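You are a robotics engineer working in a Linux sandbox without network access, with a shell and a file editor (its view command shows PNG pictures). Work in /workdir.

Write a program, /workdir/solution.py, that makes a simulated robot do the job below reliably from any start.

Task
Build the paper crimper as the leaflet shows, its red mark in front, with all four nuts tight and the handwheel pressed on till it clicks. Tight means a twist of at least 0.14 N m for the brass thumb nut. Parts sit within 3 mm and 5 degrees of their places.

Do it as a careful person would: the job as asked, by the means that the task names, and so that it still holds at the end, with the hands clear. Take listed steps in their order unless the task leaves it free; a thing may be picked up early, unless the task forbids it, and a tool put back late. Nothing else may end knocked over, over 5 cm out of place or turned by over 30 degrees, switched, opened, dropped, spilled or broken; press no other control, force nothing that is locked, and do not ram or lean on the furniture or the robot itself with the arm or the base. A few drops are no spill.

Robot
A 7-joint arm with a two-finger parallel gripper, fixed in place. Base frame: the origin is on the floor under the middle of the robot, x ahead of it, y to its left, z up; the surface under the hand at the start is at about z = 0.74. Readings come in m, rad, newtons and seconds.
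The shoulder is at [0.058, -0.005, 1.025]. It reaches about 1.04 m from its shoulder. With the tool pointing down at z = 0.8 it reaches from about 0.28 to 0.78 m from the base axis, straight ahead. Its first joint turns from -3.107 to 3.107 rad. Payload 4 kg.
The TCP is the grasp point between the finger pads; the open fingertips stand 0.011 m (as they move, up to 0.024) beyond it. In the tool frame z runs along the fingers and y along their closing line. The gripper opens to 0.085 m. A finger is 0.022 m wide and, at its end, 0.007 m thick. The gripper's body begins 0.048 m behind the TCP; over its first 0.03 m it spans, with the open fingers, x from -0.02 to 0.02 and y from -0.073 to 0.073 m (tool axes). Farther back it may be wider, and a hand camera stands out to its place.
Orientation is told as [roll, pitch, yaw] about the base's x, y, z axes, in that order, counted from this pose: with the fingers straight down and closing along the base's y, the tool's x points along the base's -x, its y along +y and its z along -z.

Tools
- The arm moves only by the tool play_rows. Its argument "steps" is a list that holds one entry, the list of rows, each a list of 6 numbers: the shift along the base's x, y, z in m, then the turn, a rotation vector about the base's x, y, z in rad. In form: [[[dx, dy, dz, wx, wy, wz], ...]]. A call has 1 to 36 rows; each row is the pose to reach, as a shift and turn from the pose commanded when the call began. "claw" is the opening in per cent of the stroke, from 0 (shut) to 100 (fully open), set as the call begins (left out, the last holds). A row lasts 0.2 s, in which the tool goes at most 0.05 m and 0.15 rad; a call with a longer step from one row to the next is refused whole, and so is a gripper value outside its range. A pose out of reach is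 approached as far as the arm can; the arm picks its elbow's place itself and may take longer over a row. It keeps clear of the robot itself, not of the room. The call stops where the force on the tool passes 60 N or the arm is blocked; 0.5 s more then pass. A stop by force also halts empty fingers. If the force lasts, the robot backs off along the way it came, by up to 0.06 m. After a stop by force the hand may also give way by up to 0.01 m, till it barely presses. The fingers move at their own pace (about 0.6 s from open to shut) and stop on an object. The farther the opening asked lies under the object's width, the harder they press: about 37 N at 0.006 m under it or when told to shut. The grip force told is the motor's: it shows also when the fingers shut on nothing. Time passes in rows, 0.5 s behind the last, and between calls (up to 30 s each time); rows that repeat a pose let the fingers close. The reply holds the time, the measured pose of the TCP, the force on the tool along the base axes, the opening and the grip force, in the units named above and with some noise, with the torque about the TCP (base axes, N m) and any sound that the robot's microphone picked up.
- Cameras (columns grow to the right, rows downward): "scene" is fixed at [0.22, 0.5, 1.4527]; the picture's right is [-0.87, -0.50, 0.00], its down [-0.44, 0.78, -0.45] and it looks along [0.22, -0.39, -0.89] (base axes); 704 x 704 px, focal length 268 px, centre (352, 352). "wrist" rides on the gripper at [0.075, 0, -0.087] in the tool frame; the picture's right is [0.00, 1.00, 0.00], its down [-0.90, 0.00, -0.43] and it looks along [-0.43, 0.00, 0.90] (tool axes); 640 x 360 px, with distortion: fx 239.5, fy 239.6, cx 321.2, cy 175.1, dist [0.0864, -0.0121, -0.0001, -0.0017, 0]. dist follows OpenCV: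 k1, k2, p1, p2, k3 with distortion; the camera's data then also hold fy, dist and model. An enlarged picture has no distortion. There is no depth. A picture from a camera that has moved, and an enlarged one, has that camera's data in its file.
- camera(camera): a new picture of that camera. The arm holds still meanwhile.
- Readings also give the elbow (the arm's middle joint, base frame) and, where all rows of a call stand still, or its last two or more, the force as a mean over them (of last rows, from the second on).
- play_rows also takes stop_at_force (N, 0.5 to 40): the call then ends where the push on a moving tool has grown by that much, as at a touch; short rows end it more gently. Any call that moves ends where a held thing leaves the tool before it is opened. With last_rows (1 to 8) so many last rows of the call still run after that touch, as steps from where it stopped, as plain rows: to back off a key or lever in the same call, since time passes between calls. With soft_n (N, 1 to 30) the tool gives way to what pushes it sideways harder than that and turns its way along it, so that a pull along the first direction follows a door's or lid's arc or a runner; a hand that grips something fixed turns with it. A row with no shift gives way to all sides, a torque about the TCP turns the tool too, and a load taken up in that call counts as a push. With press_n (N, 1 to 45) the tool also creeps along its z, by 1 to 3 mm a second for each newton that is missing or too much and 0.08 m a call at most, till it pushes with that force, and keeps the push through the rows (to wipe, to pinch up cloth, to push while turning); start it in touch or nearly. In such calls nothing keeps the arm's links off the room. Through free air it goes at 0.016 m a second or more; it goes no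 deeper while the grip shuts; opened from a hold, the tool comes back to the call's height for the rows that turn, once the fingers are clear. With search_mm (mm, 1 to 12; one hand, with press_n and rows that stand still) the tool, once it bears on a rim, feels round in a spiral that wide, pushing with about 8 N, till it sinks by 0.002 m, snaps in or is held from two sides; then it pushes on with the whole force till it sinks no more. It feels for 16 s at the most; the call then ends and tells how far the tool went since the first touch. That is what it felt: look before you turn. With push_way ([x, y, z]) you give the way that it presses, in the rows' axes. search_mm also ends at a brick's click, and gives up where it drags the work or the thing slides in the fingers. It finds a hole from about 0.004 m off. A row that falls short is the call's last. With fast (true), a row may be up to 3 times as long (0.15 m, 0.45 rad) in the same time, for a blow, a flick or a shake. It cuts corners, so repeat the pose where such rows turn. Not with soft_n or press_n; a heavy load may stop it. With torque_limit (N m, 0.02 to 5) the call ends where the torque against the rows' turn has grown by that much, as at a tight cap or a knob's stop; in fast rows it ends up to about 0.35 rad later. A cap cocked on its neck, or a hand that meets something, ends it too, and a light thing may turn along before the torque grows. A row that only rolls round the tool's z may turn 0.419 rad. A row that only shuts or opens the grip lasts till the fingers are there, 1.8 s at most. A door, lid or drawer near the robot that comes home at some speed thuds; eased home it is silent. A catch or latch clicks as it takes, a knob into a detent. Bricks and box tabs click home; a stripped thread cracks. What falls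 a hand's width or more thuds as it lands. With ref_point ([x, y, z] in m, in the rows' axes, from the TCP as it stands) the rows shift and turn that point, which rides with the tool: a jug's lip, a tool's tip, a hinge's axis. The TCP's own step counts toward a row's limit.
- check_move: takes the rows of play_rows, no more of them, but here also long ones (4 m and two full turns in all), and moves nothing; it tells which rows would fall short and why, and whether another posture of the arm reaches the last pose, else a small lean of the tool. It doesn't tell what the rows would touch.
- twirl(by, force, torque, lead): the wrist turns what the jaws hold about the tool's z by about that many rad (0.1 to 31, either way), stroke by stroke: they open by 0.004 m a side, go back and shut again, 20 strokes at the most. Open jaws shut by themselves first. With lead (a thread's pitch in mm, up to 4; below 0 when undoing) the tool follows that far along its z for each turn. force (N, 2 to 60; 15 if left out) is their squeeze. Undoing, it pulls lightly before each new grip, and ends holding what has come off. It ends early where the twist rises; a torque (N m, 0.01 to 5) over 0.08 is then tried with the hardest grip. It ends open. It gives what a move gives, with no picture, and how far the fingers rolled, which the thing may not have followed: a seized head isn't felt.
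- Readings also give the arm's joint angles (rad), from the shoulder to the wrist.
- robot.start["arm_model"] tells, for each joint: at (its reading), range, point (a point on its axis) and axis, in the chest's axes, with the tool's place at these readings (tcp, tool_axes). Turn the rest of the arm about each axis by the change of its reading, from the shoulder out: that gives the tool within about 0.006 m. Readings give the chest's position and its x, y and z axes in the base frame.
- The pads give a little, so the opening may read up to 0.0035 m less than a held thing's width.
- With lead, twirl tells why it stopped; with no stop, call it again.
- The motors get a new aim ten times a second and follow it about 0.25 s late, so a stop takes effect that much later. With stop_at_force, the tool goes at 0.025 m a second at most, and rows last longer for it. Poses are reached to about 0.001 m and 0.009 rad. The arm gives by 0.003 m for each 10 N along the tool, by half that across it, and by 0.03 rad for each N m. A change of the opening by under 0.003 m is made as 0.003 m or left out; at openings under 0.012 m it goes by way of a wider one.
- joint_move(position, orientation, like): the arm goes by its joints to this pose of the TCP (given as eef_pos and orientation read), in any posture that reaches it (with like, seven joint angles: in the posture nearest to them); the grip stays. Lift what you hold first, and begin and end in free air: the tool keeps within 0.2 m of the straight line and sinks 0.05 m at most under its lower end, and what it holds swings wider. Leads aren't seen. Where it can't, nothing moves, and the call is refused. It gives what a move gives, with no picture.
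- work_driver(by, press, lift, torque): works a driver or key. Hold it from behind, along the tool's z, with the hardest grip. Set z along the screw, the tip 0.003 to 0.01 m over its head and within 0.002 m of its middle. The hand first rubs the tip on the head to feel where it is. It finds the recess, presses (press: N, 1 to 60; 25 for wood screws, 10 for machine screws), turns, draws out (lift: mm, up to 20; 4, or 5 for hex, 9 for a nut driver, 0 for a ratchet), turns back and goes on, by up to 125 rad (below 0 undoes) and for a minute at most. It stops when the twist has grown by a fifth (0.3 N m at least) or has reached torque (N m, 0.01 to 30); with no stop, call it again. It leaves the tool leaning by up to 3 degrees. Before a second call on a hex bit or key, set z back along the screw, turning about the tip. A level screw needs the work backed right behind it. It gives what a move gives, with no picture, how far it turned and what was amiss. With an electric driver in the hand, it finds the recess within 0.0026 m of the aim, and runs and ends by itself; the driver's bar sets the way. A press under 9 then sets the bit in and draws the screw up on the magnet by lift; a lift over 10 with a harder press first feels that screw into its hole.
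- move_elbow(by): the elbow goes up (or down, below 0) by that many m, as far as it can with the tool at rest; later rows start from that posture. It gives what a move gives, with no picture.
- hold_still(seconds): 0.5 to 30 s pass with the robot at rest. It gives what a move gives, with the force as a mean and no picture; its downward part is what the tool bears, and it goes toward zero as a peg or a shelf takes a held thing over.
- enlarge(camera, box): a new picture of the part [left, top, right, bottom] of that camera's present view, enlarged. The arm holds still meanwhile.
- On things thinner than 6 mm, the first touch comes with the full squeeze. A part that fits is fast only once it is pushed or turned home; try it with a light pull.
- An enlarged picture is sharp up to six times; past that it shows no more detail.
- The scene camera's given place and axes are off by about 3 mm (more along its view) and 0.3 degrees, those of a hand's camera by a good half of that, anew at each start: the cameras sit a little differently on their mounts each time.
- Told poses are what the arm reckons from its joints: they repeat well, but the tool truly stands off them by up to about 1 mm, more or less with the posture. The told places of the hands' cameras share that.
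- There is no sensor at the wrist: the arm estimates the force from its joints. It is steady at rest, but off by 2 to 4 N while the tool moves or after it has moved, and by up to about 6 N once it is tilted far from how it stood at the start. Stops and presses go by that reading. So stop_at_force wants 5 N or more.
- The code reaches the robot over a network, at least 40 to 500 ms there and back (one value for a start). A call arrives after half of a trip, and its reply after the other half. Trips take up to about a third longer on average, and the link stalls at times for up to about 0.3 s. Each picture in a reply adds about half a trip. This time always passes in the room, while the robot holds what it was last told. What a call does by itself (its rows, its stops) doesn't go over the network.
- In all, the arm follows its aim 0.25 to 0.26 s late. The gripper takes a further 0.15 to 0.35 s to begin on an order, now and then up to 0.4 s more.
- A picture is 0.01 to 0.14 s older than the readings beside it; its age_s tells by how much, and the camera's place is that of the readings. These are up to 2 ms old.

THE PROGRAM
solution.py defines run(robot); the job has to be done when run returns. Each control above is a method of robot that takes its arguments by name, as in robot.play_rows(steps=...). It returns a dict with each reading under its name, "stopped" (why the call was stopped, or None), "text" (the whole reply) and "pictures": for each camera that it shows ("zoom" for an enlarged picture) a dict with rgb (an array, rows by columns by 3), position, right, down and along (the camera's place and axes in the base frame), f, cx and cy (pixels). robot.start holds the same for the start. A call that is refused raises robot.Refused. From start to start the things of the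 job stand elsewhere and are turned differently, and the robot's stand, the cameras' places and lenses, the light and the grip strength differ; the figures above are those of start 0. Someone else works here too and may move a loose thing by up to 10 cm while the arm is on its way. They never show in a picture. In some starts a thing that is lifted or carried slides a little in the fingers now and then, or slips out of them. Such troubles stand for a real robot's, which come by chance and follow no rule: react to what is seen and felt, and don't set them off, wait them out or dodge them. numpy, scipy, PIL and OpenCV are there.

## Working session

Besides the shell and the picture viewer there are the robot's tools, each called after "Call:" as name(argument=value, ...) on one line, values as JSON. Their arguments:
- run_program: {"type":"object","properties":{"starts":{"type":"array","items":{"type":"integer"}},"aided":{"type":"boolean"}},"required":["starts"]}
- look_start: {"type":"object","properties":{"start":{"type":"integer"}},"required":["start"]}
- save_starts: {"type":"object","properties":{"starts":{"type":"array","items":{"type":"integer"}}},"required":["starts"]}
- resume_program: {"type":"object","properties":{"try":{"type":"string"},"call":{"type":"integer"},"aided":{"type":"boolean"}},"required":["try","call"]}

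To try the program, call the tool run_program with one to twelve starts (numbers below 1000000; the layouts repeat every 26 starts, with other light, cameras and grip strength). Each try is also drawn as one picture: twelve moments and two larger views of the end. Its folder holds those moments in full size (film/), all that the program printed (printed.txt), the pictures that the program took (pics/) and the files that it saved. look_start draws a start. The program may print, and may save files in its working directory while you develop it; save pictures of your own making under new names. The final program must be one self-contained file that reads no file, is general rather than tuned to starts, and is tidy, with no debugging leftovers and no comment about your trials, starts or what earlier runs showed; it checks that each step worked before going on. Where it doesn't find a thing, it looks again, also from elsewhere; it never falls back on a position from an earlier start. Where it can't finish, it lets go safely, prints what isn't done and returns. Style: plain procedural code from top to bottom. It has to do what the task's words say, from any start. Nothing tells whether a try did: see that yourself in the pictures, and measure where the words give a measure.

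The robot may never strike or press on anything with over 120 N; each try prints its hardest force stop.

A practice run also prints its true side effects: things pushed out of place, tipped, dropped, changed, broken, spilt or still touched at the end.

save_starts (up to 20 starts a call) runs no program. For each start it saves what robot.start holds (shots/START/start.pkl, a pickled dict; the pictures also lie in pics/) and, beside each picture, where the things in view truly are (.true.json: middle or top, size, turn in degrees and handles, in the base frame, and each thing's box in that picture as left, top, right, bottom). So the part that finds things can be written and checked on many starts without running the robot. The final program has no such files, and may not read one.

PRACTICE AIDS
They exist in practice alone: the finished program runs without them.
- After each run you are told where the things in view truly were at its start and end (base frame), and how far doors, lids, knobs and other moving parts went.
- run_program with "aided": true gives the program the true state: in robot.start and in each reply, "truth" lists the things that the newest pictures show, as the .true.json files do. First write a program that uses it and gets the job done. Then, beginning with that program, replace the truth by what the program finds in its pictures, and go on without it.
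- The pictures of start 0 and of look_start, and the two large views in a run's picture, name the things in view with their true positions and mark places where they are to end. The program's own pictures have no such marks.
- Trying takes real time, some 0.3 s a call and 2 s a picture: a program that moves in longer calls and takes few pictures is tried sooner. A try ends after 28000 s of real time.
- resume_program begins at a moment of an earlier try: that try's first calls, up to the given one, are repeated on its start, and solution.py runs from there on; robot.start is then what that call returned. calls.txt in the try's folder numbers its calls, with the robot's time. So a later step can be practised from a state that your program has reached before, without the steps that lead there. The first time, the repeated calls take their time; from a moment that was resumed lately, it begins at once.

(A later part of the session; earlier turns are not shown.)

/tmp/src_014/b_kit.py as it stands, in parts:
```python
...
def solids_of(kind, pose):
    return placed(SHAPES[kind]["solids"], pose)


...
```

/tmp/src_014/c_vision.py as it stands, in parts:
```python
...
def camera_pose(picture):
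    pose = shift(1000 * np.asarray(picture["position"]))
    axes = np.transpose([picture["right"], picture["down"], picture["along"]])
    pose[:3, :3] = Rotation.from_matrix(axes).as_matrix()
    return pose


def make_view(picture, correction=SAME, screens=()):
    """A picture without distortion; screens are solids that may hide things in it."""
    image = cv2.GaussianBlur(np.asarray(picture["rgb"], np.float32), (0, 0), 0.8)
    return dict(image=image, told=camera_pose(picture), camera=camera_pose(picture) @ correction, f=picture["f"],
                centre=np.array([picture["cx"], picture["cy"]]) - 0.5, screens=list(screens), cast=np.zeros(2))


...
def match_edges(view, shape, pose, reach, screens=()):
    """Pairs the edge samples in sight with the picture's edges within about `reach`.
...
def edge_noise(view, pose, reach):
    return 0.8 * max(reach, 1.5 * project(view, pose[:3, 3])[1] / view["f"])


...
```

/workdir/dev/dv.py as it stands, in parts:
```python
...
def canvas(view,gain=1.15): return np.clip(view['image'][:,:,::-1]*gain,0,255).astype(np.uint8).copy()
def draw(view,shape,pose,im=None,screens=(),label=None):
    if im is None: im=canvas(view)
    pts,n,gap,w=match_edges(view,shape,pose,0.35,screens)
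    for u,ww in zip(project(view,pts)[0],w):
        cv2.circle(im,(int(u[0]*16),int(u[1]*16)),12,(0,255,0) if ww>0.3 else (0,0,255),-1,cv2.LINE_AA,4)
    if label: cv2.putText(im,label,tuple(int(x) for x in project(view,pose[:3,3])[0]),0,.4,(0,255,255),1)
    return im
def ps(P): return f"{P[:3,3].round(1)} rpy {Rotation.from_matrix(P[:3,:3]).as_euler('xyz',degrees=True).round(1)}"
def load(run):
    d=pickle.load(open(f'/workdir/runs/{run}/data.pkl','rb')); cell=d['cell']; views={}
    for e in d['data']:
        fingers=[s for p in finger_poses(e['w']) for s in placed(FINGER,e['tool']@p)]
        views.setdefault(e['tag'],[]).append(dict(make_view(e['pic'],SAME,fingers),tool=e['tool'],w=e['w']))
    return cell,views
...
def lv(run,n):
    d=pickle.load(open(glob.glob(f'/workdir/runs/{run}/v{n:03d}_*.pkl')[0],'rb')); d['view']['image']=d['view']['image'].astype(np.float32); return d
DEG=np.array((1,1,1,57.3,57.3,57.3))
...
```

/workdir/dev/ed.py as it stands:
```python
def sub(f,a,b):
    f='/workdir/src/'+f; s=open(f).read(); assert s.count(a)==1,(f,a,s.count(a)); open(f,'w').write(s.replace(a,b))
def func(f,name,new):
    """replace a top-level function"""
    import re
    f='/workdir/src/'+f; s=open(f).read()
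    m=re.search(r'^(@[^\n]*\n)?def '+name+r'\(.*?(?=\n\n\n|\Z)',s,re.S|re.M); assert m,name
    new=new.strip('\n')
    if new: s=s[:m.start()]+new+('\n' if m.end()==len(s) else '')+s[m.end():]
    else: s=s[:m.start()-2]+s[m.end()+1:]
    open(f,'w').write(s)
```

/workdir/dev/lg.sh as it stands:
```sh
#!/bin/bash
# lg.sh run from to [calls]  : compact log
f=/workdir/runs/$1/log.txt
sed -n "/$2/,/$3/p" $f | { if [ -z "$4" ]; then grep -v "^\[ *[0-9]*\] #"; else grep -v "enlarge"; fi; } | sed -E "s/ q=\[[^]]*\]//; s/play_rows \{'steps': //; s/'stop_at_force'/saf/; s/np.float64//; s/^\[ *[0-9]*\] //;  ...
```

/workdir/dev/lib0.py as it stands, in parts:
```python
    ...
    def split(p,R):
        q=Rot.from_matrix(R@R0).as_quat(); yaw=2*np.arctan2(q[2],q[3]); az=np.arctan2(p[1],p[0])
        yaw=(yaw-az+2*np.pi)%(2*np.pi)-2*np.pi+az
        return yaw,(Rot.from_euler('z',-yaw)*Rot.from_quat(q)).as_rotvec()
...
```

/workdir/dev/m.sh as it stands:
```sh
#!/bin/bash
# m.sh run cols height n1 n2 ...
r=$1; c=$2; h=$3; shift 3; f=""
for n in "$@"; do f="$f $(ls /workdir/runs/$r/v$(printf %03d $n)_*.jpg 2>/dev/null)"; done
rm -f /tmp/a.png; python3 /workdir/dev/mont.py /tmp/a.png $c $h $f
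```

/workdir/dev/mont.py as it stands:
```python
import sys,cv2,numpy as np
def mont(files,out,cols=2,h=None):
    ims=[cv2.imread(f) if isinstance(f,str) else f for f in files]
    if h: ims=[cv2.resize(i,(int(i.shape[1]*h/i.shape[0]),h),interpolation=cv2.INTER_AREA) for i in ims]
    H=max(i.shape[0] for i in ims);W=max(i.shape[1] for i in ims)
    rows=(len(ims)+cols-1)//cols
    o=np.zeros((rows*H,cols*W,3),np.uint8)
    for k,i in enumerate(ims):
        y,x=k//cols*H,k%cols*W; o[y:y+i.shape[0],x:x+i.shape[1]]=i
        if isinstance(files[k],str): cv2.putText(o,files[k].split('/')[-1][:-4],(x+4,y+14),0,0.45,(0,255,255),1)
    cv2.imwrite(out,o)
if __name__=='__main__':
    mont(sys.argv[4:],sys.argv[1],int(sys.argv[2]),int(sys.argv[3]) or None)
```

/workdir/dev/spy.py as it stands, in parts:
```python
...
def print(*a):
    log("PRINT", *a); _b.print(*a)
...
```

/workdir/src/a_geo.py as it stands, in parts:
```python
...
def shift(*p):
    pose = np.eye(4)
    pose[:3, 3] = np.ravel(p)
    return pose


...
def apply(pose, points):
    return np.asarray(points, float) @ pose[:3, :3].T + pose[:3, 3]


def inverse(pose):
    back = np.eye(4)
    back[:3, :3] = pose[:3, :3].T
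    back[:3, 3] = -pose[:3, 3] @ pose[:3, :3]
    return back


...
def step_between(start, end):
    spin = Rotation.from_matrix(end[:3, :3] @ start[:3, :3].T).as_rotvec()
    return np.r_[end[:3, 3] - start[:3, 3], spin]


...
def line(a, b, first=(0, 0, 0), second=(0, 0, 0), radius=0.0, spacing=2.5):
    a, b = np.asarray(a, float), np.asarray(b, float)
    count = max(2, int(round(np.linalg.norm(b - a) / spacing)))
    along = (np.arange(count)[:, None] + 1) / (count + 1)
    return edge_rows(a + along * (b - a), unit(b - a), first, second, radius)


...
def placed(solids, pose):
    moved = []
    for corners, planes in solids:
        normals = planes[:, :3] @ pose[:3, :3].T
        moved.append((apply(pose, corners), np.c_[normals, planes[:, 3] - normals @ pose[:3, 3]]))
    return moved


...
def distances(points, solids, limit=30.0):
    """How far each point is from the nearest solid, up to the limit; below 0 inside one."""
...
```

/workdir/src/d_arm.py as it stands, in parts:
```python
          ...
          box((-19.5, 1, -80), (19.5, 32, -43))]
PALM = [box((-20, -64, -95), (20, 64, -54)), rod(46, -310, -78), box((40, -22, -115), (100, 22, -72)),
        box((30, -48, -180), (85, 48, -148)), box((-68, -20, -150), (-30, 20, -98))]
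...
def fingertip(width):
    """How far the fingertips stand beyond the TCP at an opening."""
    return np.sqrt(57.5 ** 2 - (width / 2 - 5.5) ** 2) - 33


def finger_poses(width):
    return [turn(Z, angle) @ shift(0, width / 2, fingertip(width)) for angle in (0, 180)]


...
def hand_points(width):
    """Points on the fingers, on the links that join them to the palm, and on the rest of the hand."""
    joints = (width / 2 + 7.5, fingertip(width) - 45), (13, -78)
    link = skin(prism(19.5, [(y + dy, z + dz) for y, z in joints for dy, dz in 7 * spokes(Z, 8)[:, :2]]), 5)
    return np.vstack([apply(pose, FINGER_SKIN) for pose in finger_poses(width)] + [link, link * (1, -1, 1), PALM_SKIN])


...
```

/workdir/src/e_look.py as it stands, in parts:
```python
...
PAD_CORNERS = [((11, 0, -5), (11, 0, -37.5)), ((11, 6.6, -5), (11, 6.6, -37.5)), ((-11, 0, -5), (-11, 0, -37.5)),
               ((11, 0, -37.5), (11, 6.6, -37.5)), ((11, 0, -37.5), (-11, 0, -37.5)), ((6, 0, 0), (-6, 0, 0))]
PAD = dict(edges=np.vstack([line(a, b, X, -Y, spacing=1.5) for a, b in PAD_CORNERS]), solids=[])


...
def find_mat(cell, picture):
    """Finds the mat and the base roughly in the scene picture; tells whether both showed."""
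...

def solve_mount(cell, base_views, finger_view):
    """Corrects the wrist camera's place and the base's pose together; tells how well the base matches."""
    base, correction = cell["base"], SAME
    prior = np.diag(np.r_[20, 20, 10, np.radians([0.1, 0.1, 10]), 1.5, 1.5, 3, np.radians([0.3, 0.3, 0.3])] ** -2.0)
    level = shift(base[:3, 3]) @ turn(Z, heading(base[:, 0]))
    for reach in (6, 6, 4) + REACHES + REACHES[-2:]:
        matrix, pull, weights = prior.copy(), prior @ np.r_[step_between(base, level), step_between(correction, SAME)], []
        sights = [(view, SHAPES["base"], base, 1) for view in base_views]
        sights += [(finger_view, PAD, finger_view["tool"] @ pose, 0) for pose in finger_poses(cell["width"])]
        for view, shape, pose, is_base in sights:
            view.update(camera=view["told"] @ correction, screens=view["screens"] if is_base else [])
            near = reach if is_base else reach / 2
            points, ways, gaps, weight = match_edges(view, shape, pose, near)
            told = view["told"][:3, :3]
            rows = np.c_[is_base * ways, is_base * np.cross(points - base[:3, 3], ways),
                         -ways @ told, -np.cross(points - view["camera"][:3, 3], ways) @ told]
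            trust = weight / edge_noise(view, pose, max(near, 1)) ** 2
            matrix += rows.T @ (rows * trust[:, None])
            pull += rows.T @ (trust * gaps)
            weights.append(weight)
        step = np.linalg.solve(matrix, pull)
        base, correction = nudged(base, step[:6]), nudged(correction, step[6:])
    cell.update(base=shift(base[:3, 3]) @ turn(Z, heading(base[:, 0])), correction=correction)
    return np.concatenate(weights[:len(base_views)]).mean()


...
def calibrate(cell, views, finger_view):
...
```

```bash
cd /workdir; W=200 dev/lg.sh 018_start13 "v001 " "v005 " 1 | cut -c1-190; dev/m.sh 018_start13 3 240 1 2 3 4 12 14
```

```text
v001 look [334.36 737.73 759.81] rpy [-0.2 -0.1 53.2] 0.95 moved [0.42 -0.18 0.85]
plan {'width': 16, 'cost': (5.86), 'gap': 14, 'release': 8, 'direct': True}
#24 '5 rows to [3.7 18.3 -0.1 4.3 -2.5 -12.3]', 'claw': 35.29} -> t=66.4 p=[323.9 724.9 882.9] o=[0.1 14.7 -126.7] F=[0.5, -4.4, 0.6] M=[0.49, 0.12, 0.3] w=30.0 g=0.1 
#25 '13 rows to [0.5 -0.2 -62.1 0.2 -0.3 -0.1]', saf: 15} -> t=69.7 p=[324.5 724.8 819.8] o=[0.1 14.9 -126.7] F=[-0.4, -2.8, 0.6] M=[0.44, -0.16, 0.48] w=30.0 g=0.1 
v002 look [334.79 737.78 759.75] rpy [0.1 -0.3 53.2] 0.61 moved [0.44 0.05 -0.06]
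#27 '4 rows to [2.9 3.5 -15.1 0.4 -0.2 -0.1]', saf: 10} -> t=72.3 p=[327.5 728. 805.5] o=[0.4 15.5 -126.6] F=[0.9, -1.5, -0.1] M=[0.05, 0.15, 0.3] w=30.0 g=0.1 
#28 '5 rows to [2.8 3.7 -18.3 0.2 0.5 -0. ]', saf: 10} -> t=74.0 p=[330.7 731.5 787.2] o=[-0.1 15.4 -126.7] F=[0.2, -3.3, 0.4] M=[0.52, 0.18, 0.4] w=30.0 g=0.1 
#29 '3 rows to [0.3 1.1 -3.9 -0.1 0. -0.1]', saf: 10} -> t=75.3 p=[330.8 732.4 782.5] o=[-0.1 15.4 -126.7] F=[1.0, -1.6, 1.7] M=[0.38, 0.37, 0.42] w=30.0 g=0.0 
#30 '1 rows to [0. 0. 0. 0. 0. 0.]', 'claw': 9.41} -> t=76.8 p=[330.8 732.5 782.9] o=[-0.1 15.4 -126.7] F=[1.0, -1.6, 1.7] M=[0.38, 0.38, 0.41] w=16.0 g=19.0 ['mean force: [0.97, -1.59, 1.73
#31 '4 rows to [0. 0. 15. -0. -0. -0.]', saf: 20} -> t=78.3 p=[330.7 733.2 798.4] o=[-0.1 15.4 -126.7] F=[2.5, -2.5, -2.1] M=[0.42, 0.3, 0.43] w=16.0 g=18.6 
#32 '13 rows to [110.5 -291.9 97.3 -0.3 0.1 -8.2]'} -> t=81.9 p=[441.4 440.8 895.6] o=[-0.2 15. -135.2] F=[-0.1, -2.0, -2.0] M=[0.25, 0.02, 0.34] w=16.0 g=18.3 
v003 base [487.23 466.41 757.18] rpy [-0. 0. -44.9] 0.76 change [0.13 0.25 0.22 0. 0. -0.05]
#34 '5 rows to [-11.6 74.1 0.3 -0.1 -0.3 0.2]'} -> t=84.0 p=[429.5 515.4 895.5] o=[0. 15.2 -135. ] F=[0.7, -3.4, -0.6] M=[0.56, 0.01, 0.36] w=16.0 g=18.7 
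v004 grip [433.99 519.85 871.87] rpy [0.1 0.4 45. ] 0.75 #4 change [-0.25 -0.07 1.03 -0.06 -0.54 0.01]
#36 '4 rows to [-0. -0.6 -7.7 0.2 -0.4 0.1]', saf: 8} -> t=86.0 p=[429. 514.3 888.2] o=[0.4 15.5 -134.4] F=[1.1, -1.5, 0.8] M=[0.36, 0.16, 0.55] w=16.0 g=17.7 
#37 '2 rows to [0.4 0.1 -3.7 0.4 0.2 -0.3]', saf: 8} -> t=87.1 p=[430.1 514.2 884.4] o=[-0.3 15.7 -135.1] F=[0.9, -3.3, 0.5] M=[0.56, 0.22, 0.66] w=16.0 g=18.8 
lined up [0.62 0.37 87.45]
#38 '11 rows to [-0.7 0.2 -12.4 -0.2 -0.1 0.2]', saf: 8} -> t=90.0 p=[429.3 514.9 871.8] o=[-0.3 15.6 -135.1] F=[1.1, -2.3, 1.1] M=[0.42, 0.1, 0.39] w=16.0 g=18.5 
#39 '7 rows to [0.1 -0.5 -6.8 -0.1 -0.2 0.2]', saf: 8} -> t=92.1 p=[429.2 514. 865.1] o=[0.1 15.9 -135. ] F=[0.5, -4.3, 1.3] M=[0.54, -0.03, 0.3] w=16.0 g=19.0 
#40 '17 rows to [0.2 0.4 -64.1 -0.1 0.3 0.1]', saf: 12} -> t=96.2 p=[430.1 514.9 803.6] o=[-0.1 15.4 -134.6] F=[0.5, -3.9, 4.4] M=[0.33, 0.16, 0.55] w=16.0 g=18.3 
left 6.61 [0.14 0.75 6.61] [0.5 -3.9 4.4]
#41 '36 rows to [-0.7 -0.5 -1.6 0.1 -0.2 -0.3]'} -> t=104.1 p=[429. 514.7 803.2] o=[0. 15.8 -134.7] F=[-0.1, -3.4, 8.3] M=[0.09, -0.04, 0.15] w=16.0 g=18.3 
#42 '1 rows to [0.4 -0.3 -2.2 -0.1 0.2 -0.2]', saf: 12} -> t=105.0 p=[429.1 514.6 803.2] o=[0.1 15.7 -135. ] F=[-0.8, -4.6, 11.2] M=[0.29, -0.04, 0.27] w=16.0 g=18.6 
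#43 '15 rows to [0.3 -0.2 -11.2 0.1 0.2 0.1]', saf: 6} -> t=107.2 p=[429.1 514.6 803.2] o=[0.1 15.7 -135. ] F=[0.3, -2.8, 3.4] M=[0.28, -0.06, 0.11] w=16.0 g=18.3 stopped in row 7: the force
left 6.24 [-0.21 -0.05 6.25] [0.3 -2.8 3.4]
#44 '2 rows to [0. 0. 0. 0. 0. 0.]', 'press_n': 10, 'search_mm': 2.5, 'push_way': [-1.03e-05, 1.49e-06, -0.99]} -> t=124.5 p=[429. 514.4 803.1] o=[0.1 15.6 -134.4] F=[5.9, 4.3, 6.3] M=[0.25,
#45 '1 rows to [0.4 0. -2.1 0.1 0.1 -0.4]', saf: 12} -> t=125.4 p=[428.9 514.4 803.1] o=[-0.1 15.5 -134.7] F=[2.8, 0.8, 11.0] M=[0.4, -0.01, 0.5] w=16.0 g=18.6 
#46 '14 rows to [0.5 0. -11.1 0. -0.1 -0.2]', saf: 6} -> t=126.9 p=[429. 514.4 803.1] o=[-0.1 15.6 -134.7] F=[1.8, -2.1, 1.9] M=[0.42, 0.32, 0.42] w=16.0 g=18.2 stopped in row 4: the force o
left 6.14 [-0.27 -0.28 6.14] [1.8 -2.1 1.9]
#47 '36 rows to [0.4 0. -1.6 -0. -0. -0.2]'} -> t=134.8 p=[429.5 513.9 803.1] o=[0. 15.5 -134.9] F=[0.6, -4.7, 4.5] M=[0.51, 0.13, 0.52] w=16.0 g=18.8 
#48 '1 rows to [-0.1 0.5 -2.1 0.2 -0.1 0.1]', saf: 12} -> t=135.7 p=[429.5 514. 803.2] o=[-0.1 15.7 -134.9] F=[-0.8, -5.7, 7.3] M=[0.4, 0.13, 0.42] w=16.0 g=18.3 
#49 '15 rows to [-0.1 0.4 -11.2 -0.1 0. -0. ]', saf: 6} -> t=137.6 p=[429.4 513.9 803.1] o=[-0.1 15.8 -134.9] F=[1.0, -3.7, -1.0] M=[0.57, 0.03, 0.36] w=16.0 g=19.0 stopped in row 6: the for
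left 6.16 [0.38 -0.28 6.16] [1. -3.7 -1. ]
#50 '2 rows to [0. 0. 0. 0. 0. 0.]', 'press_n': 10, 'search_mm': 2.5, 'push_way': [-1.03e-05, 1.49e-06, -0.99]} -> t=145.0 p=[429.3 513.4 803.2] o=[-0.2 16.4 -134.8] F=[0.7, -3.2, 0.8] M=[0.
#51 '1 rows to [0.1 1. -2.2 -0.7 0.4 -0.1]', saf: 12} -> t=145.9 p=[429.3 513.4 803.1] o=[-0.1 16.2 -134.8] F=[-1.3, -6.9, 4.8] M=[0.77, 0.01, 0.48] w=16.0 g=18.3 
#52 '14 rows to [0.1 1. -11.1 -0.5 0.4 -0.1]', saf: 6} -> t=147.7 p=[429.4 513.6 803.2] o=[0. 15.9 -134.8] F=[0.7, -3.1, 0.6] M=[0.57, 0.03, 0.38] w=16.0 g=18.7 stopped in row 5: the force o
left 6.26 [0.64 -0.47 6.27] [0.7 -3.1 0.6]
#53 '23 rows to [-0. 0.8 89.8 -0.1 0.2 -0.1]', saf: 20} -> t=152.9 p=[429.6 515.3 892.7] o=[-0.1 15.1 -134.8] F=[-1.0, -2.0, -1.4] M=[0.55, -0.32, 0.19] w=16.0 g=18.2 
#54 '5 rows to [11.7 -73.9 4.3 0.4 -0.4 -0.1]'} -> t=154.6 p=[440.8 440.8 897.1] o=[0.2 15.7 -135.2] F=[0.1, -3.9, -0.4] M=[0.67, 0.0, 0.26] w=16.0 g=19.1 
v005 base [487.13 466.52 757.43] rpy [-0. 0. -44.8] 0.77 change [-0.11 0.11 0.25 0. 0. 0.06]
```

View /tmp/a.png

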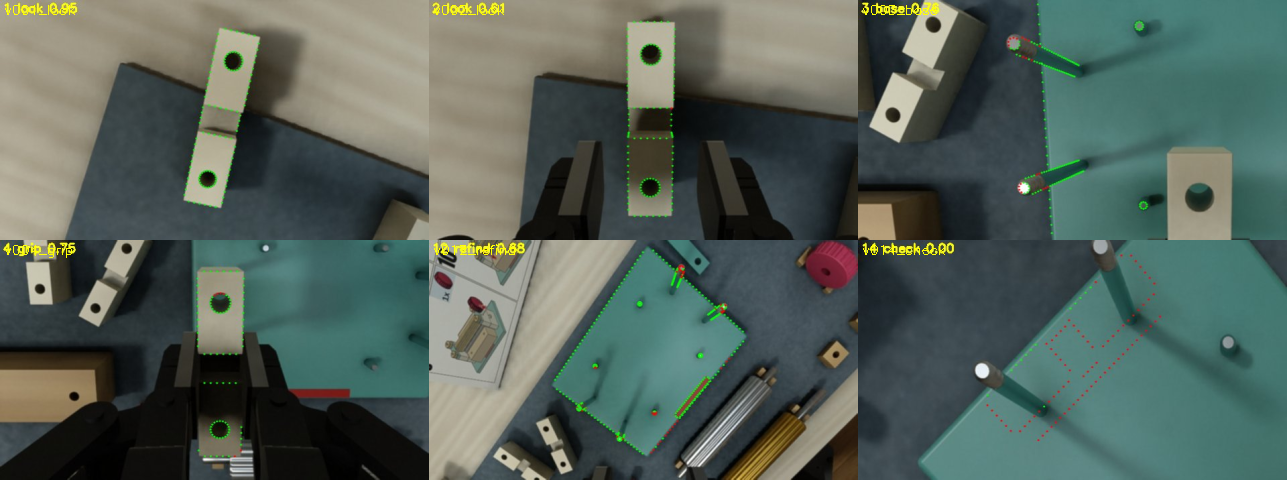

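```bash
cd /workdir; python3 - <<'EOF'
exec(open('/workdir/dev/dv.py').read())
for f in sorted(glob.glob('runs/01[48]_start*/cp_0.pkl')):
    c=pickle.load(open(f,'rb'))['cell']; print(f.split('/')[1],ps(c['base']),step_between(SAME,c['correction'])*DEG,c['lens']['f'])
EOF
```

```text
014_start1 [426.  453.3 760.9] rpy [  0.    0.  -42.8] [ 0.38  0.38 -0.41  0.23  0.05 -0.06] 239.5
014_start2 [376.8 506.4 760.8] rpy [  0.    0.  -43.5] [-0.02 -1.67 -0.21  0.2  -0.06 -0.15] 239.5
014_start3 [346.5 465.7 761.7] rpy [  0.    0.  -44.9] [-0.58  2.58 -0.61 -0.02  0.04 -0.04] 239.5
014_start4 [452.4 431.2 760.2] rpy [  0.    0.  -45.2] [ 1.49  0.42  1.31 -0.23  0.15  0.32] 239.5
014_start5 [558.7 428.  762.3] rpy [  0.    0.  141.2] [ 0.57 -0.13  1.1  -0.18  0.09  0.  ] 239.5
018_start10 [488.1 536.9 761.8] rpy [  0.    0.  -45.1] [ 0.79  1.3  -2.35 -0.01  0.08  0.21] 239.5
018_start11 [488.  465.7 761.6] rpy [  0.   0. -45.] [ 0.18 -2.15 -0.64 -0.29  0.03 -0.12] 239.5
018_start13 [487.1 466.2 757. ] rpy [  0.    0.  -44.9] [-1.9   0.49  1.78  0.07 -0.14 -0.06] 239.5
018_start14 [486.6 466.3 760.8] rpy [  0.    0.  -44.8] [ 0.88 -1.18  0.33 -0.18 -0.05  0.05] 239.5
018_start15 [557.6 466.  760.7] rpy [  0.    0.  -44.9] [ 1.26  1.01  2.87  0.05 -0.06 -0.14] 239.5
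018_start16 [466.6 473.  761.5] rpy [  0.    0.  -42.4] [-0.09 -0.42  2.12  0.29 -0.02 -0.15] 239.5
018_start4 [452.2 431.1 760.2] rpy [  0.    0.  -45.1] [ 1.45  1.14  1.26 -0.12  0.18  0.32] 239.5
018_start5 [558.7 428.  762.4] rpy [  0.    0.  141.2] [ 0.68  0.22  1.11 -0.11  0.06  0.06] 239.5
018_start7 [452.1 430.5 760.8] rpy [  0.    0.  -44.7] [ 0.9  -1.8   2.16 -0.03 -0.07 -0.16] 239.5
018_start8 [418.3 454.2 761.8] rpy [  0.   0. -43.] [-0.14  1.84  0.34  0.02 -0.04 -0.13] 239.5
```

```bash
cd /workdir; ls runs/018_start13/pics | head -14; cat runs/018_start13/pics/00[3-4]*.json | head -40 | cut -c1-400; head -9 runs/018_start13/log.txt | cut -c1-250
```

```text
000_scene.json
000_scene.png
000_wrist.json
000_wrist.png
001_scene.json
001_scene.png
004_zoom.json
004_zoom.png
006_zoom.json
006_zoom.png
009_zoom.json
009_zoom.png
011_zoom.json
011_zoom.png
{"position": [0.4913, 0.4613, 1.0403], "right": [0.8318, 0.555, -0.0], "down": [0.5347, -0.8013, 0.2687], "along": [0.1491, -0.2235, -0.9633], "f": 433.2, "cx": 320.9, "cy": 304.4, "age_s": 0.122}
[     1] #1 camera {'camera': 'scene'} [('scene', (704, 704, 3), 345.2)]
[     9] #2 play_rows {'steps': '12 rows to [347.6 -12.5 -70.4   4.9   9.2 -56.4]', 'claw': 100.0} -> t=6.3 p=[524.2 412.  940.4] o=[ -0.1   9.9 -56.4] F=[1.2, -2.5, 1.3] M=[0.37, 0.37, 0.24] w=85.2 g=0.1 q=[0.707, 0.822, 0.164, 0.963, -0.297, 1.372,
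[    10] #3 enlarge {'camera': 'wrist', 'box': [138, 0, 502, 205]} [('zoom', (358, 640, 3), 433.2)]
[    13] #4 play_rows {'steps': '14 rows to [-79.7   9.5 -35.4   0.1  -0.1 -80.2]', 'claw': 100.0} -> t=10.1 p=[444.4 421.4 905.1] o=[   0.    10.3 -136.6] F=[-0.9, -3.6, 1.1] M=[0.62, -0.07, 0.23] w=85.2 g=0.1 q=[1.168, 0.658, 0.557, 1.497, -0.422, 
[    14] #5 enlarge {'camera': 'wrist', 'box': [138, 0, 502, 205]} [('zoom', (358, 640, 3), 433.2)]
[    17] #6 play_rows {'steps': '14 rows to [ -5.   80.6  35.5  -0.2   0.3 -80. ]', 'claw': 100.0} -> t=13.9 p=[439.6 502.2 940.9] o=[  0.4   9.7 143.3] F=[0.7, -0.5, 0.8] M=[0.15, 0.09, 0.06] w=85.2 g=0.1 q=[1.33, 0.981, 0.956, 0.878, -0.583, 1.518,
[    18] #7 enlarge {'camera': 'wrist', 'box': [138, 0, 502, 205]} [('zoom', (358, 640, 3), 433.2)]
[    21] #8 play_rows {'steps': '14 rows to [ 96.    5.5 -44.4   0.3  -0.4  80.1]', 'claw': 47.05882352941177} -> t=18.2 p=[535.8 507.5 896.8] o=[   0.1   10.2 -136.7] F=[-0.8, -2.3, 0.1] M=[0.22, -0.03, 0.35] w=40.4 g=0.1 q=[1.033, 0.958, 0.569, 0.9
[    22] #9 enlarge {'camera': 'wrist', 'box': [227, 187, 415, 292]} [('zoom', (358, 640, 3), 825.8)]
```

```bash
cd /workdir; cat > dev/t_cal.py <<'EOF'
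exec(open('/workdir/dev/dv.py').read())
import re
from PIL import Image
def pic(f):
    d=json.load(open(f[:-3]+'json')); d['rgb']=np.array(Image.open(f).convert('RGB')); return d
def replay(run):
    cell=pickle.load(open(f'/workdir/runs/{run}/cp_0.pkl','rb'))['cell']; old=dict(cell); cell['correction']=SAME
    fs=sorted(glob.glob(f'/workdir/runs/{run}/pics/*_zoom.png'))[:4]
    views=[]
    for f,w in zip(fs,(85,85,85,cell['width'])):
        p=pic(f); tool=camera_pose(p)@inverse(cell['mount'])
        views.append(dict(make_view(p,SAME,[s for q in finger_poses(w) for s in placed(FINGER,tool@q)]),tool=tool))
    find_mat(cell,pic(f'/workdir/runs/{run}/pics/001_scene.png'))
    return cell,views,old
if __name__=='__main__':
    ims=[]
    for run in sys.argv[1:]:
        cell,views,old=replay(run)
        ok=calibrate(cell,views[:3],views[3])
        print(run,ok,ps(cell['base']),step_between(SAME,cell['correction'])*DEG,'w',cell['width'])
        v=views[3]; im=canvas(v,2.0)
        for q in finger_poses(cell['width']): draw(v,PAD,v['tool']@q,im)
        cv2.putText(im,run,(5,20),0,.6,(0,255,255),2); cv2.imwrite(f'/tmp/cal_{run}.png',im); ims.append(f'/tmp/cal_{run}.png')
    import subprocess; subprocess.run(['python3','/workdir/dev/mont.py','/tmp/a.png','2','380']+ims[:4])
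EOF
python3 dev/t_cal.py 018_start13 018_start15 018_start10 018_start5
```

```text
018_start13 True [487.1 466.2 757. ] rpy [  0.    0.  -44.9] [-1.9   0.49  1.78  0.07 -0.14 -0.06] w 40.4
018_start15 True [557.6 466.  760.7] rpy [  0.    0.  -44.9] [ 1.26  1.01  2.87  0.05 -0.06 -0.14] w 40.7
018_start10 True [488.1 536.9 761.8] rpy [  0.    0.  -45.1] [ 0.79  1.3  -2.35 -0.01  0.08  0.21] w 40.800000000000004
018_start5 True [558.7 428.  762.4] rpy [  0.    0.  141.2] [ 0.68  0.22  1.11 -0.11  0.06  0.06] w 40.599999999999994
```

View /tmp/a.png

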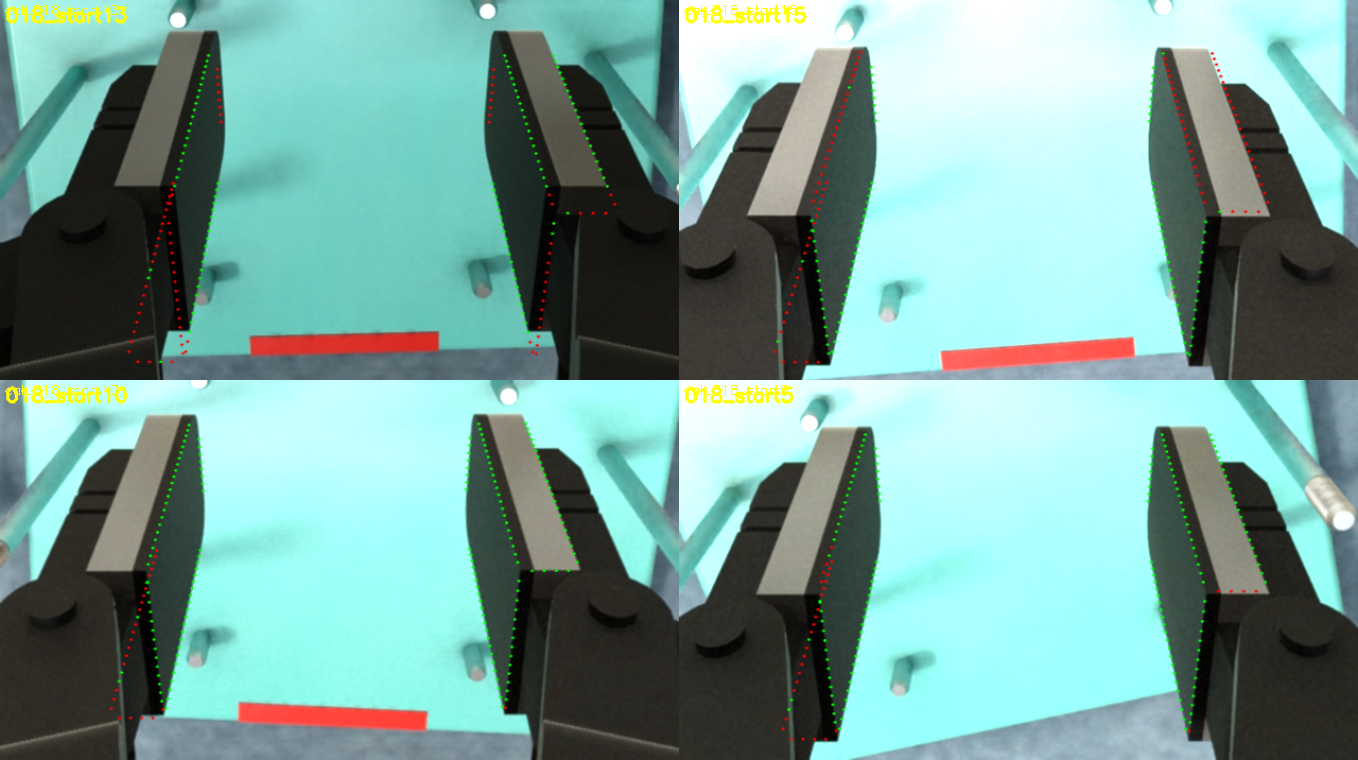

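```bash
cd /workdir; cat > /tmp/fix3.py <<'EOF'
import sys; sys.path.insert(0,'/workdir/dev')
from ed import *
sub('e_look.py','''PAD = dict(edges=np.vstack([line(a, b, X, -Y, spacing=1.5) for a, b in PAD_CORNERS]), solids=[])
''','')
sub('e_look.py','def solve_mount(cell, base_views, finger_view):','''def pads_shape(width):
    """The edges of the finger pads that the wrist camera sees, in the tool's frame."""
    ends = np.add(PAD_CORNERS, (0, width / 2, fingertip(width)))
    return dict(edges=np.vstack([line(*(pair * (1, side, 1)), X, -side * Y, spacing=1.5) for pair in ends for side in (-1, 1)]),
                solids=[])


def solve_mount(cell, base_views, finger_view):''')
sub('e_look.py','''    base, correction = cell["base"], SAME
    prior = np.diag(np.r_[20, 20, 10,''','''    base, pads, tool, finger_view = cell["base"], pads_shape(cell["width"]), finger_view["tool"], dict(finger_view, screens=[])
    seen, _ = max((fit([finger_view], pads, tool, (3, 3, 3, 0.01, 0.01, 0.01), start=tool @ shift(offset), reaches=REACHES[3:])
                   for offset in itertools.product((-3, 0, 3), repeat=3)), key=lambda pair: pair[1])
    correction = shift((tool - seen)[:3, 3] @ finger_view["told"][:3, :3])
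    prior = np.diag(np.r_[20, 20, 10,''')
sub('e_look.py','''        sights = [(view, SHAPES["base"], base, 1) for view in base_views]
        sights += [(finger_view, PAD, finger_view["tool"] @ pose, 0) for pose in finger_poses(cell["width"])]
        for view, shape, pose, is_base in sights:
            view.update(camera=view["told"] @ correction, screens=view["screens"] if is_base else [])
            near = reach if is_base else reach / 2
''','''        for view, shape, pose, is_base in [(view, SHAPES["base"], base, 1) for view in base_views] + [(finger_view, pads, tool, 0)]:
            view["camera"] = view["told"] @ correction
            near = reach if is_base else min(0.7, reach / 2)
''')
sub('../dev/t_cal.py',"""im=canvas(v,2.0)
        for q in finger_poses(cell['width']): draw(v,PAD,v['tool']@q,im)""","""im=canvas(v,2.0); v=dict(v,screens=[],camera=v['told']@cell['correction'])
        draw(v,pads_shape(cell['width']),v['tool'],im); print('     pads',match_edges(v,pads_shape(cell['width']),v['tool'],0.35)[3].mean())""")
EOF
python3 /tmp/fix3.py; python3 dev/t_cal.py 018_start13 018_start15 018_start10 018_start5 018_start{4,7,8,11,14,16} 014_start{1,2,3} | paste - - | cut -c1-150
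python3 - <<'EOF'
exec(open('/workdir/dev/dv.py').read())
d=lv('018_start13',4); cell=d['cell']
tool=shift(429.3,514.3,803.15); tool[:3,:3]=Rotation.from_euler('xyz',[0,15.6,-134.8],degrees=True).as_matrix(); tool=tool@DOWN
base=cell['base'].copy(); base[2,3]=762; base[:2,3]=487.2,466.3
P=apply(tool,hand_points(16)); dd=distances(P,solids_of('base',base)); print(dd.min(),hand_points(16)[dd.argmin()])
print(apply(inverse(tool)@base,[s+86*Z for s in STUDS]))
EOF
```

```text
018_start13 True [487.1 466.2 757.5] rpy [  0.    0.  -44.9] [-1.9   0.68  1.24  0.08 -0.14 -0.06] w 40.4	     pads 0.589120381344834
018_start15 True [557.6 466.  760.7] rpy [  0.    0.  -44.9] [ 1.26  1.    2.86  0.04 -0.06 -0.12] w 40.7	     pads 0.45980248149431135
018_start10 True [488.1 536.9 761.9] rpy [  0.    0.  -45.1] [ 0.78  1.3  -2.42 -0.02  0.08  0.21] w 40.800000000000004	     pads 0.8726333246375643
018_start5 True [558.7 428.  762.4] rpy [  0.    0.  141.2] [ 0.66  0.18  1.1  -0.12  0.06  0.07] w 40.599999999999994	     pads 0.6962704176247436
018_start4 True [452.2 431.1 759.9] rpy [  0.    0.  -45.1] [ 1.49  1.04  1.63 -0.12  0.18  0.3 ] w 40.300000000000004	     pads 0.6084435474622888
018_start7 True [452.1 430.5 760.7] rpy [  0.    0.  -44.7] [ 0.92 -1.82  2.27 -0.03 -0.07 -0.17] w 40.300000000000004	     pads 0.7822092004872461
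018_start8 True [418.3 454.2 761.7] rpy [  0.   0. -43.] [-0.14  1.81  0.37  0.01 -0.04 -0.13] w 40.300000000000004	     pads 0.8633069116732316
018_start11 True [488.  465.7 761.6] rpy [  0.   0. -45.] [ 0.19 -2.15 -0.62 -0.29  0.02 -0.11] w 40.5	     pads 0.9224256275823589
018_start14 True [486.6 466.3 760.8] rpy [  0.    0.  -44.8] [ 0.89 -1.15  0.34 -0.18 -0.05  0.03] w 39.9	     pads 0.5922552394113401
018_start16 True [466.6 473.1 761.7] rpy [  0.    0.  -42.4] [-0.12 -0.39  1.94  0.28 -0.02 -0.13] w 40.5	     pads 0.5550183948513276
014_start1 True [426.  453.3 761. ] rpy [  0.    0.  -42.8] [ 0.37  0.36 -0.46  0.22  0.05 -0.05] w 40.5	     pads 0.7939008215223664
014_start2 True [376.8 506.4 760.9] rpy [  0.    0.  -43.5] [-0.01 -1.64 -0.23  0.21 -0.06 -0.16] w 40.300000000000004	     pads 0.4985695417089704
014_start3 True [346.5 465.7 761.8] rpy [  0.    0.  -44.9] [-0.58  2.56 -0.64 -0.03  0.04 -0.03] w 40.5	     pads 0.7788230562315968
4.43545889392459 [ -2.54  -7.3  -48.03]
[[ -4.44  -0.13 -47.81]
 [ 41.79  -0.05 -34.9 ]
 [ -4.69 149.87 -47.87]
 [ 41.54 149.95 -34.97]]
```

View /tmp/a.png

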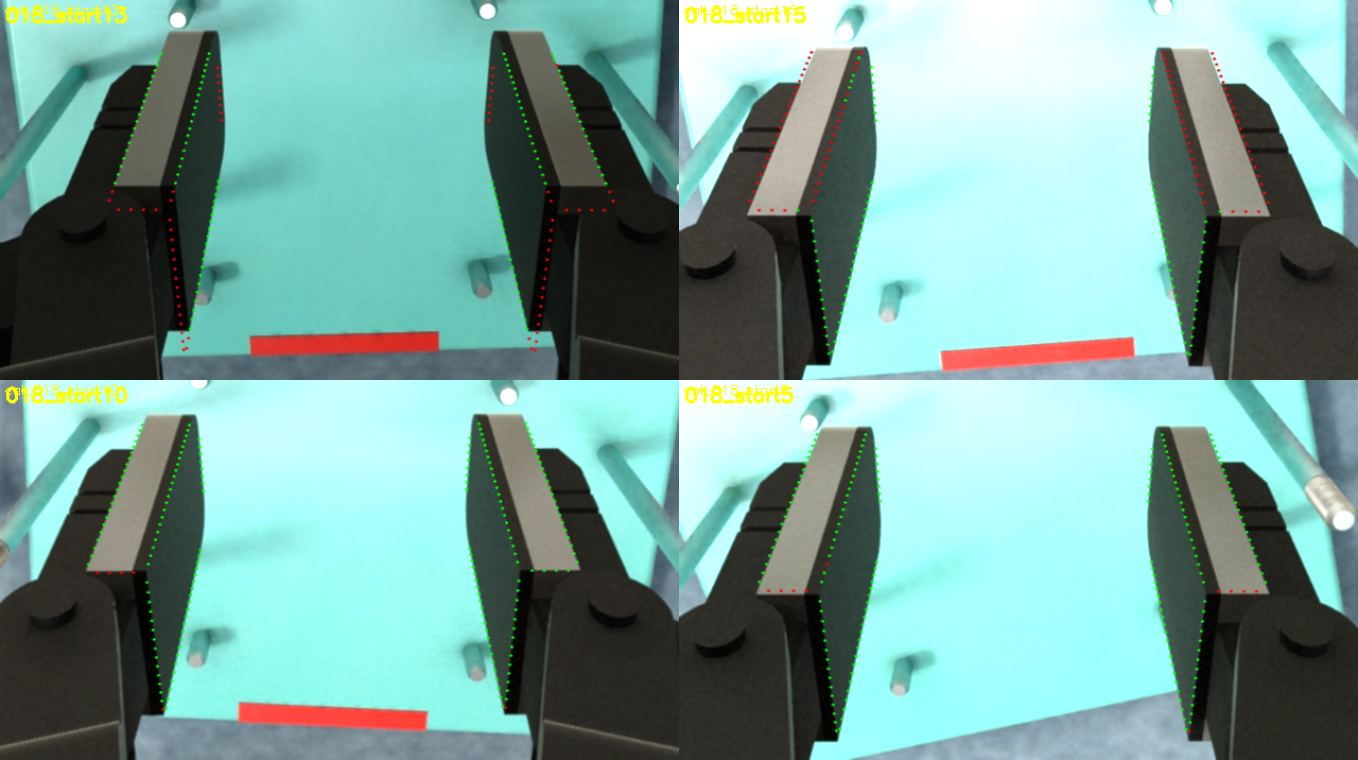

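```bash
cd /workdir; cat > /tmp/t20.py <<'EOF'
__name__='x'
exec(open('/workdir/dev/t_cal.py').read())
for run in ('018_start13','018_start15','014_start2','018_start16'):
    cell,views,old=replay(run); v=dict(views[3],screens=[]); tool=v['tool']; pads=pads_shape(cell['width'])
    R=[fit([v],pads,tool,(3,3,3,.01,.01,.01),start=tool@shift(o),reaches=REACHES[3:]) for o in itertools.product((-3,0,3),(-3,0,3),(-6,-3,0,3,6))]
    R.sort(key=lambda p:-p[1]); seen=[]
    for p,m in R:
        d=(inverse(tool)@p)[:3,3]
        if all(np.linalg.norm(d-s)>0.5 for s in seen) and len(seen)<4: seen.append(d); print(run,round(m,2),d,(tool-p)[:3,3]@v['told'][:3,:3])
EOF
python3 /tmp/t20.py
```

```text
018_start13 0.87 [1.09 2.16 2.76] [-2.15  2.17 -2.03]
018_start13 0.62 [ 1.09  2.15 -1.84] [-2.16  0.2   2.13]
018_start13 0.61 [1.07 2.16 0.22] [-2.16  1.06  0.26]
018_start13 0.58 [ 1.08  2.15 -3.39] [-2.15 -0.48  3.53]
018_start15 0.9 [ 1.43 -1.23 -2.22] [1.23 0.33 2.62]
018_start15 0.47 [ 3.73 -0.45 -4.82] [0.45 1.29 5.95]
018_start15 0.46 [ 3.63 -1.96 -4.76] [1.96 1.22 5.86]
018_start15 0.42 [ 0.69 -1.   -3.28] [ 1.   -0.79  3.26]
014_start2 0.85 [-1.39 -0.1  -0.37] [ 0.1  -1.42 -0.27]
014_start2 0.68 [-1.38 -0.11 -5.47] [ 0.11 -3.6   4.34]
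014_start2 0.67 [-1.42 -0.1  -1.05] [ 0.1  -1.73  0.34]
014_start2 0.61 [-1.39 -0.1   1.67] [ 0.1  -0.54 -2.11]
018_start16 0.89 [-0.31  0.   -2.68] [ 0.   -1.43  2.28]
018_start16 0.67 [-0.34  0.01 -3.52] [-0.   -1.82  3.03]
018_start16 0.64 [-0.3   0.01 -7.06] [ 0.   -3.31  6.25]
018_start16 0.6 [-0.33  0.    1.63] [-0.    0.4  -1.61]
```

```bash
cd /workdir; python3 - <<'EOF'
import sys; sys.path.insert(0,'/workdir/dev')
from ed import *
sub('e_look.py','''            near = reach if is_base else min(0.7, reach / 2)
            points, ways, gaps, weight = match_edges(view, shape, pose, near)
''','''            points, ways, gaps, weight = match_edges(view, shape, pose, reach if is_base else 0.4)
''')
sub('e_look.py','edge_noise(view, pose, max(near, 1))','edge_noise(view, pose, max(reach, 1.5) if is_base else 0.3)')
sub('e_look.py','for offset in itertools.product((-3, 0, 3), repeat=3))','for offset in itertools.product((-3, 0, 3), (-3, 0, 3), range(-8, 9, 2)))')
sub('d_arm.py','PALM = [box((-20, -64, -95), (20, 64, -54)),','PALM = [box((-20, -64, -95), (20, 64, -47.5)),')
EOF
python3 dev/t_cal.py 018_start13 018_start15 018_start10 018_start5 018_start{4,7,8,11,14,16} 014_start{1,2,3} | paste - - | cut -c1-150
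```

```text
018_start13 True [487.1 466.1 761.3] rpy [  0.    0.  -44.9] [-1.75  2.66 -2.12  0.29 -0.2   0.01] w 40.4	     pads 0.9229640033005398
018_start15 True [557.6 466.  760.6] rpy [  0.   0. -45.] [ 1.35  0.08  2.68 -0.15 -0.09 -0.1 ] w 40.7	     pads 0.9045437647347845
018_start10 True [488.1 536.9 762. ] rpy [  0.   0. -45.] [ 0.59  1.37 -2.56 -0.01  0.14  0.12] w 40.800000000000004	     pads 0.9160464700321472
018_start5 True [558.7 428.  762.2] rpy [  0.    0.  141.2] [ 0.65 -0.29  1.13 -0.21  0.06  0.08] w 40.599999999999994	     pads 0.9213771922383079
018_start4 True [452.2 431.1 760.1] rpy [  0.    0.  -45.1] [ 1.27  0.86  1.33 -0.17  0.23  0.26] w 40.300000000000004	     pads 0.8218990621786293
018_start7 True [452.1 430.5 760.6] rpy [  0.    0.  -44.9] [ 1.14 -1.64  2.4   0.02 -0.15 -0.05] w 40.300000000000004	     pads 0.8393212813897848
018_start8 True [418.3 454.2 761.8] rpy [  0.    0.  -43.1] [ 0.05  1.76  0.31 -0.   -0.11 -0.04] w 40.300000000000004	     pads 0.8923383933181052
018_start11 True [488.  465.7 761.5] rpy [  0.    0.  -45.1] [ 0.24 -2.12 -0.57 -0.28  0.01 -0.1 ] w 40.5	     pads 0.9301189214586819
018_start14 True [486.6 466.3 760.9] rpy [  0.    0.  -44.9] [ 0.95 -0.58  0.37 -0.06 -0.07  0.08] w 39.9	     pads 0.8471223280814297
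018_start16 True [466.6 473.1 761.2] rpy [  0.    0.  -42.5] [ 0.2  -1.17  2.24  0.14 -0.11 -0.03] w 40.5	     pads 0.8665299860924656
014_start1 True [426.  453.3 760.9] rpy [  0.    0.  -42.7] [ 0.22  0.04 -0.47  0.16  0.1  -0.12] w 40.5	     pads 0.9366246564093899
014_start2 True [376.7 506.4 761.3] rpy [  0.    0.  -43.5] [ 0.16 -0.74 -0.41  0.38 -0.09 -0.2 ] w 40.300000000000004	     pads 0.8924922650027983
014_start3 True [346.5 465.7 761.8] rpy [  0.   0. -45.] [-0.29  2.28 -0.76 -0.09 -0.06  0.1 ] w 40.5	     pads 0.9255148448374833
```

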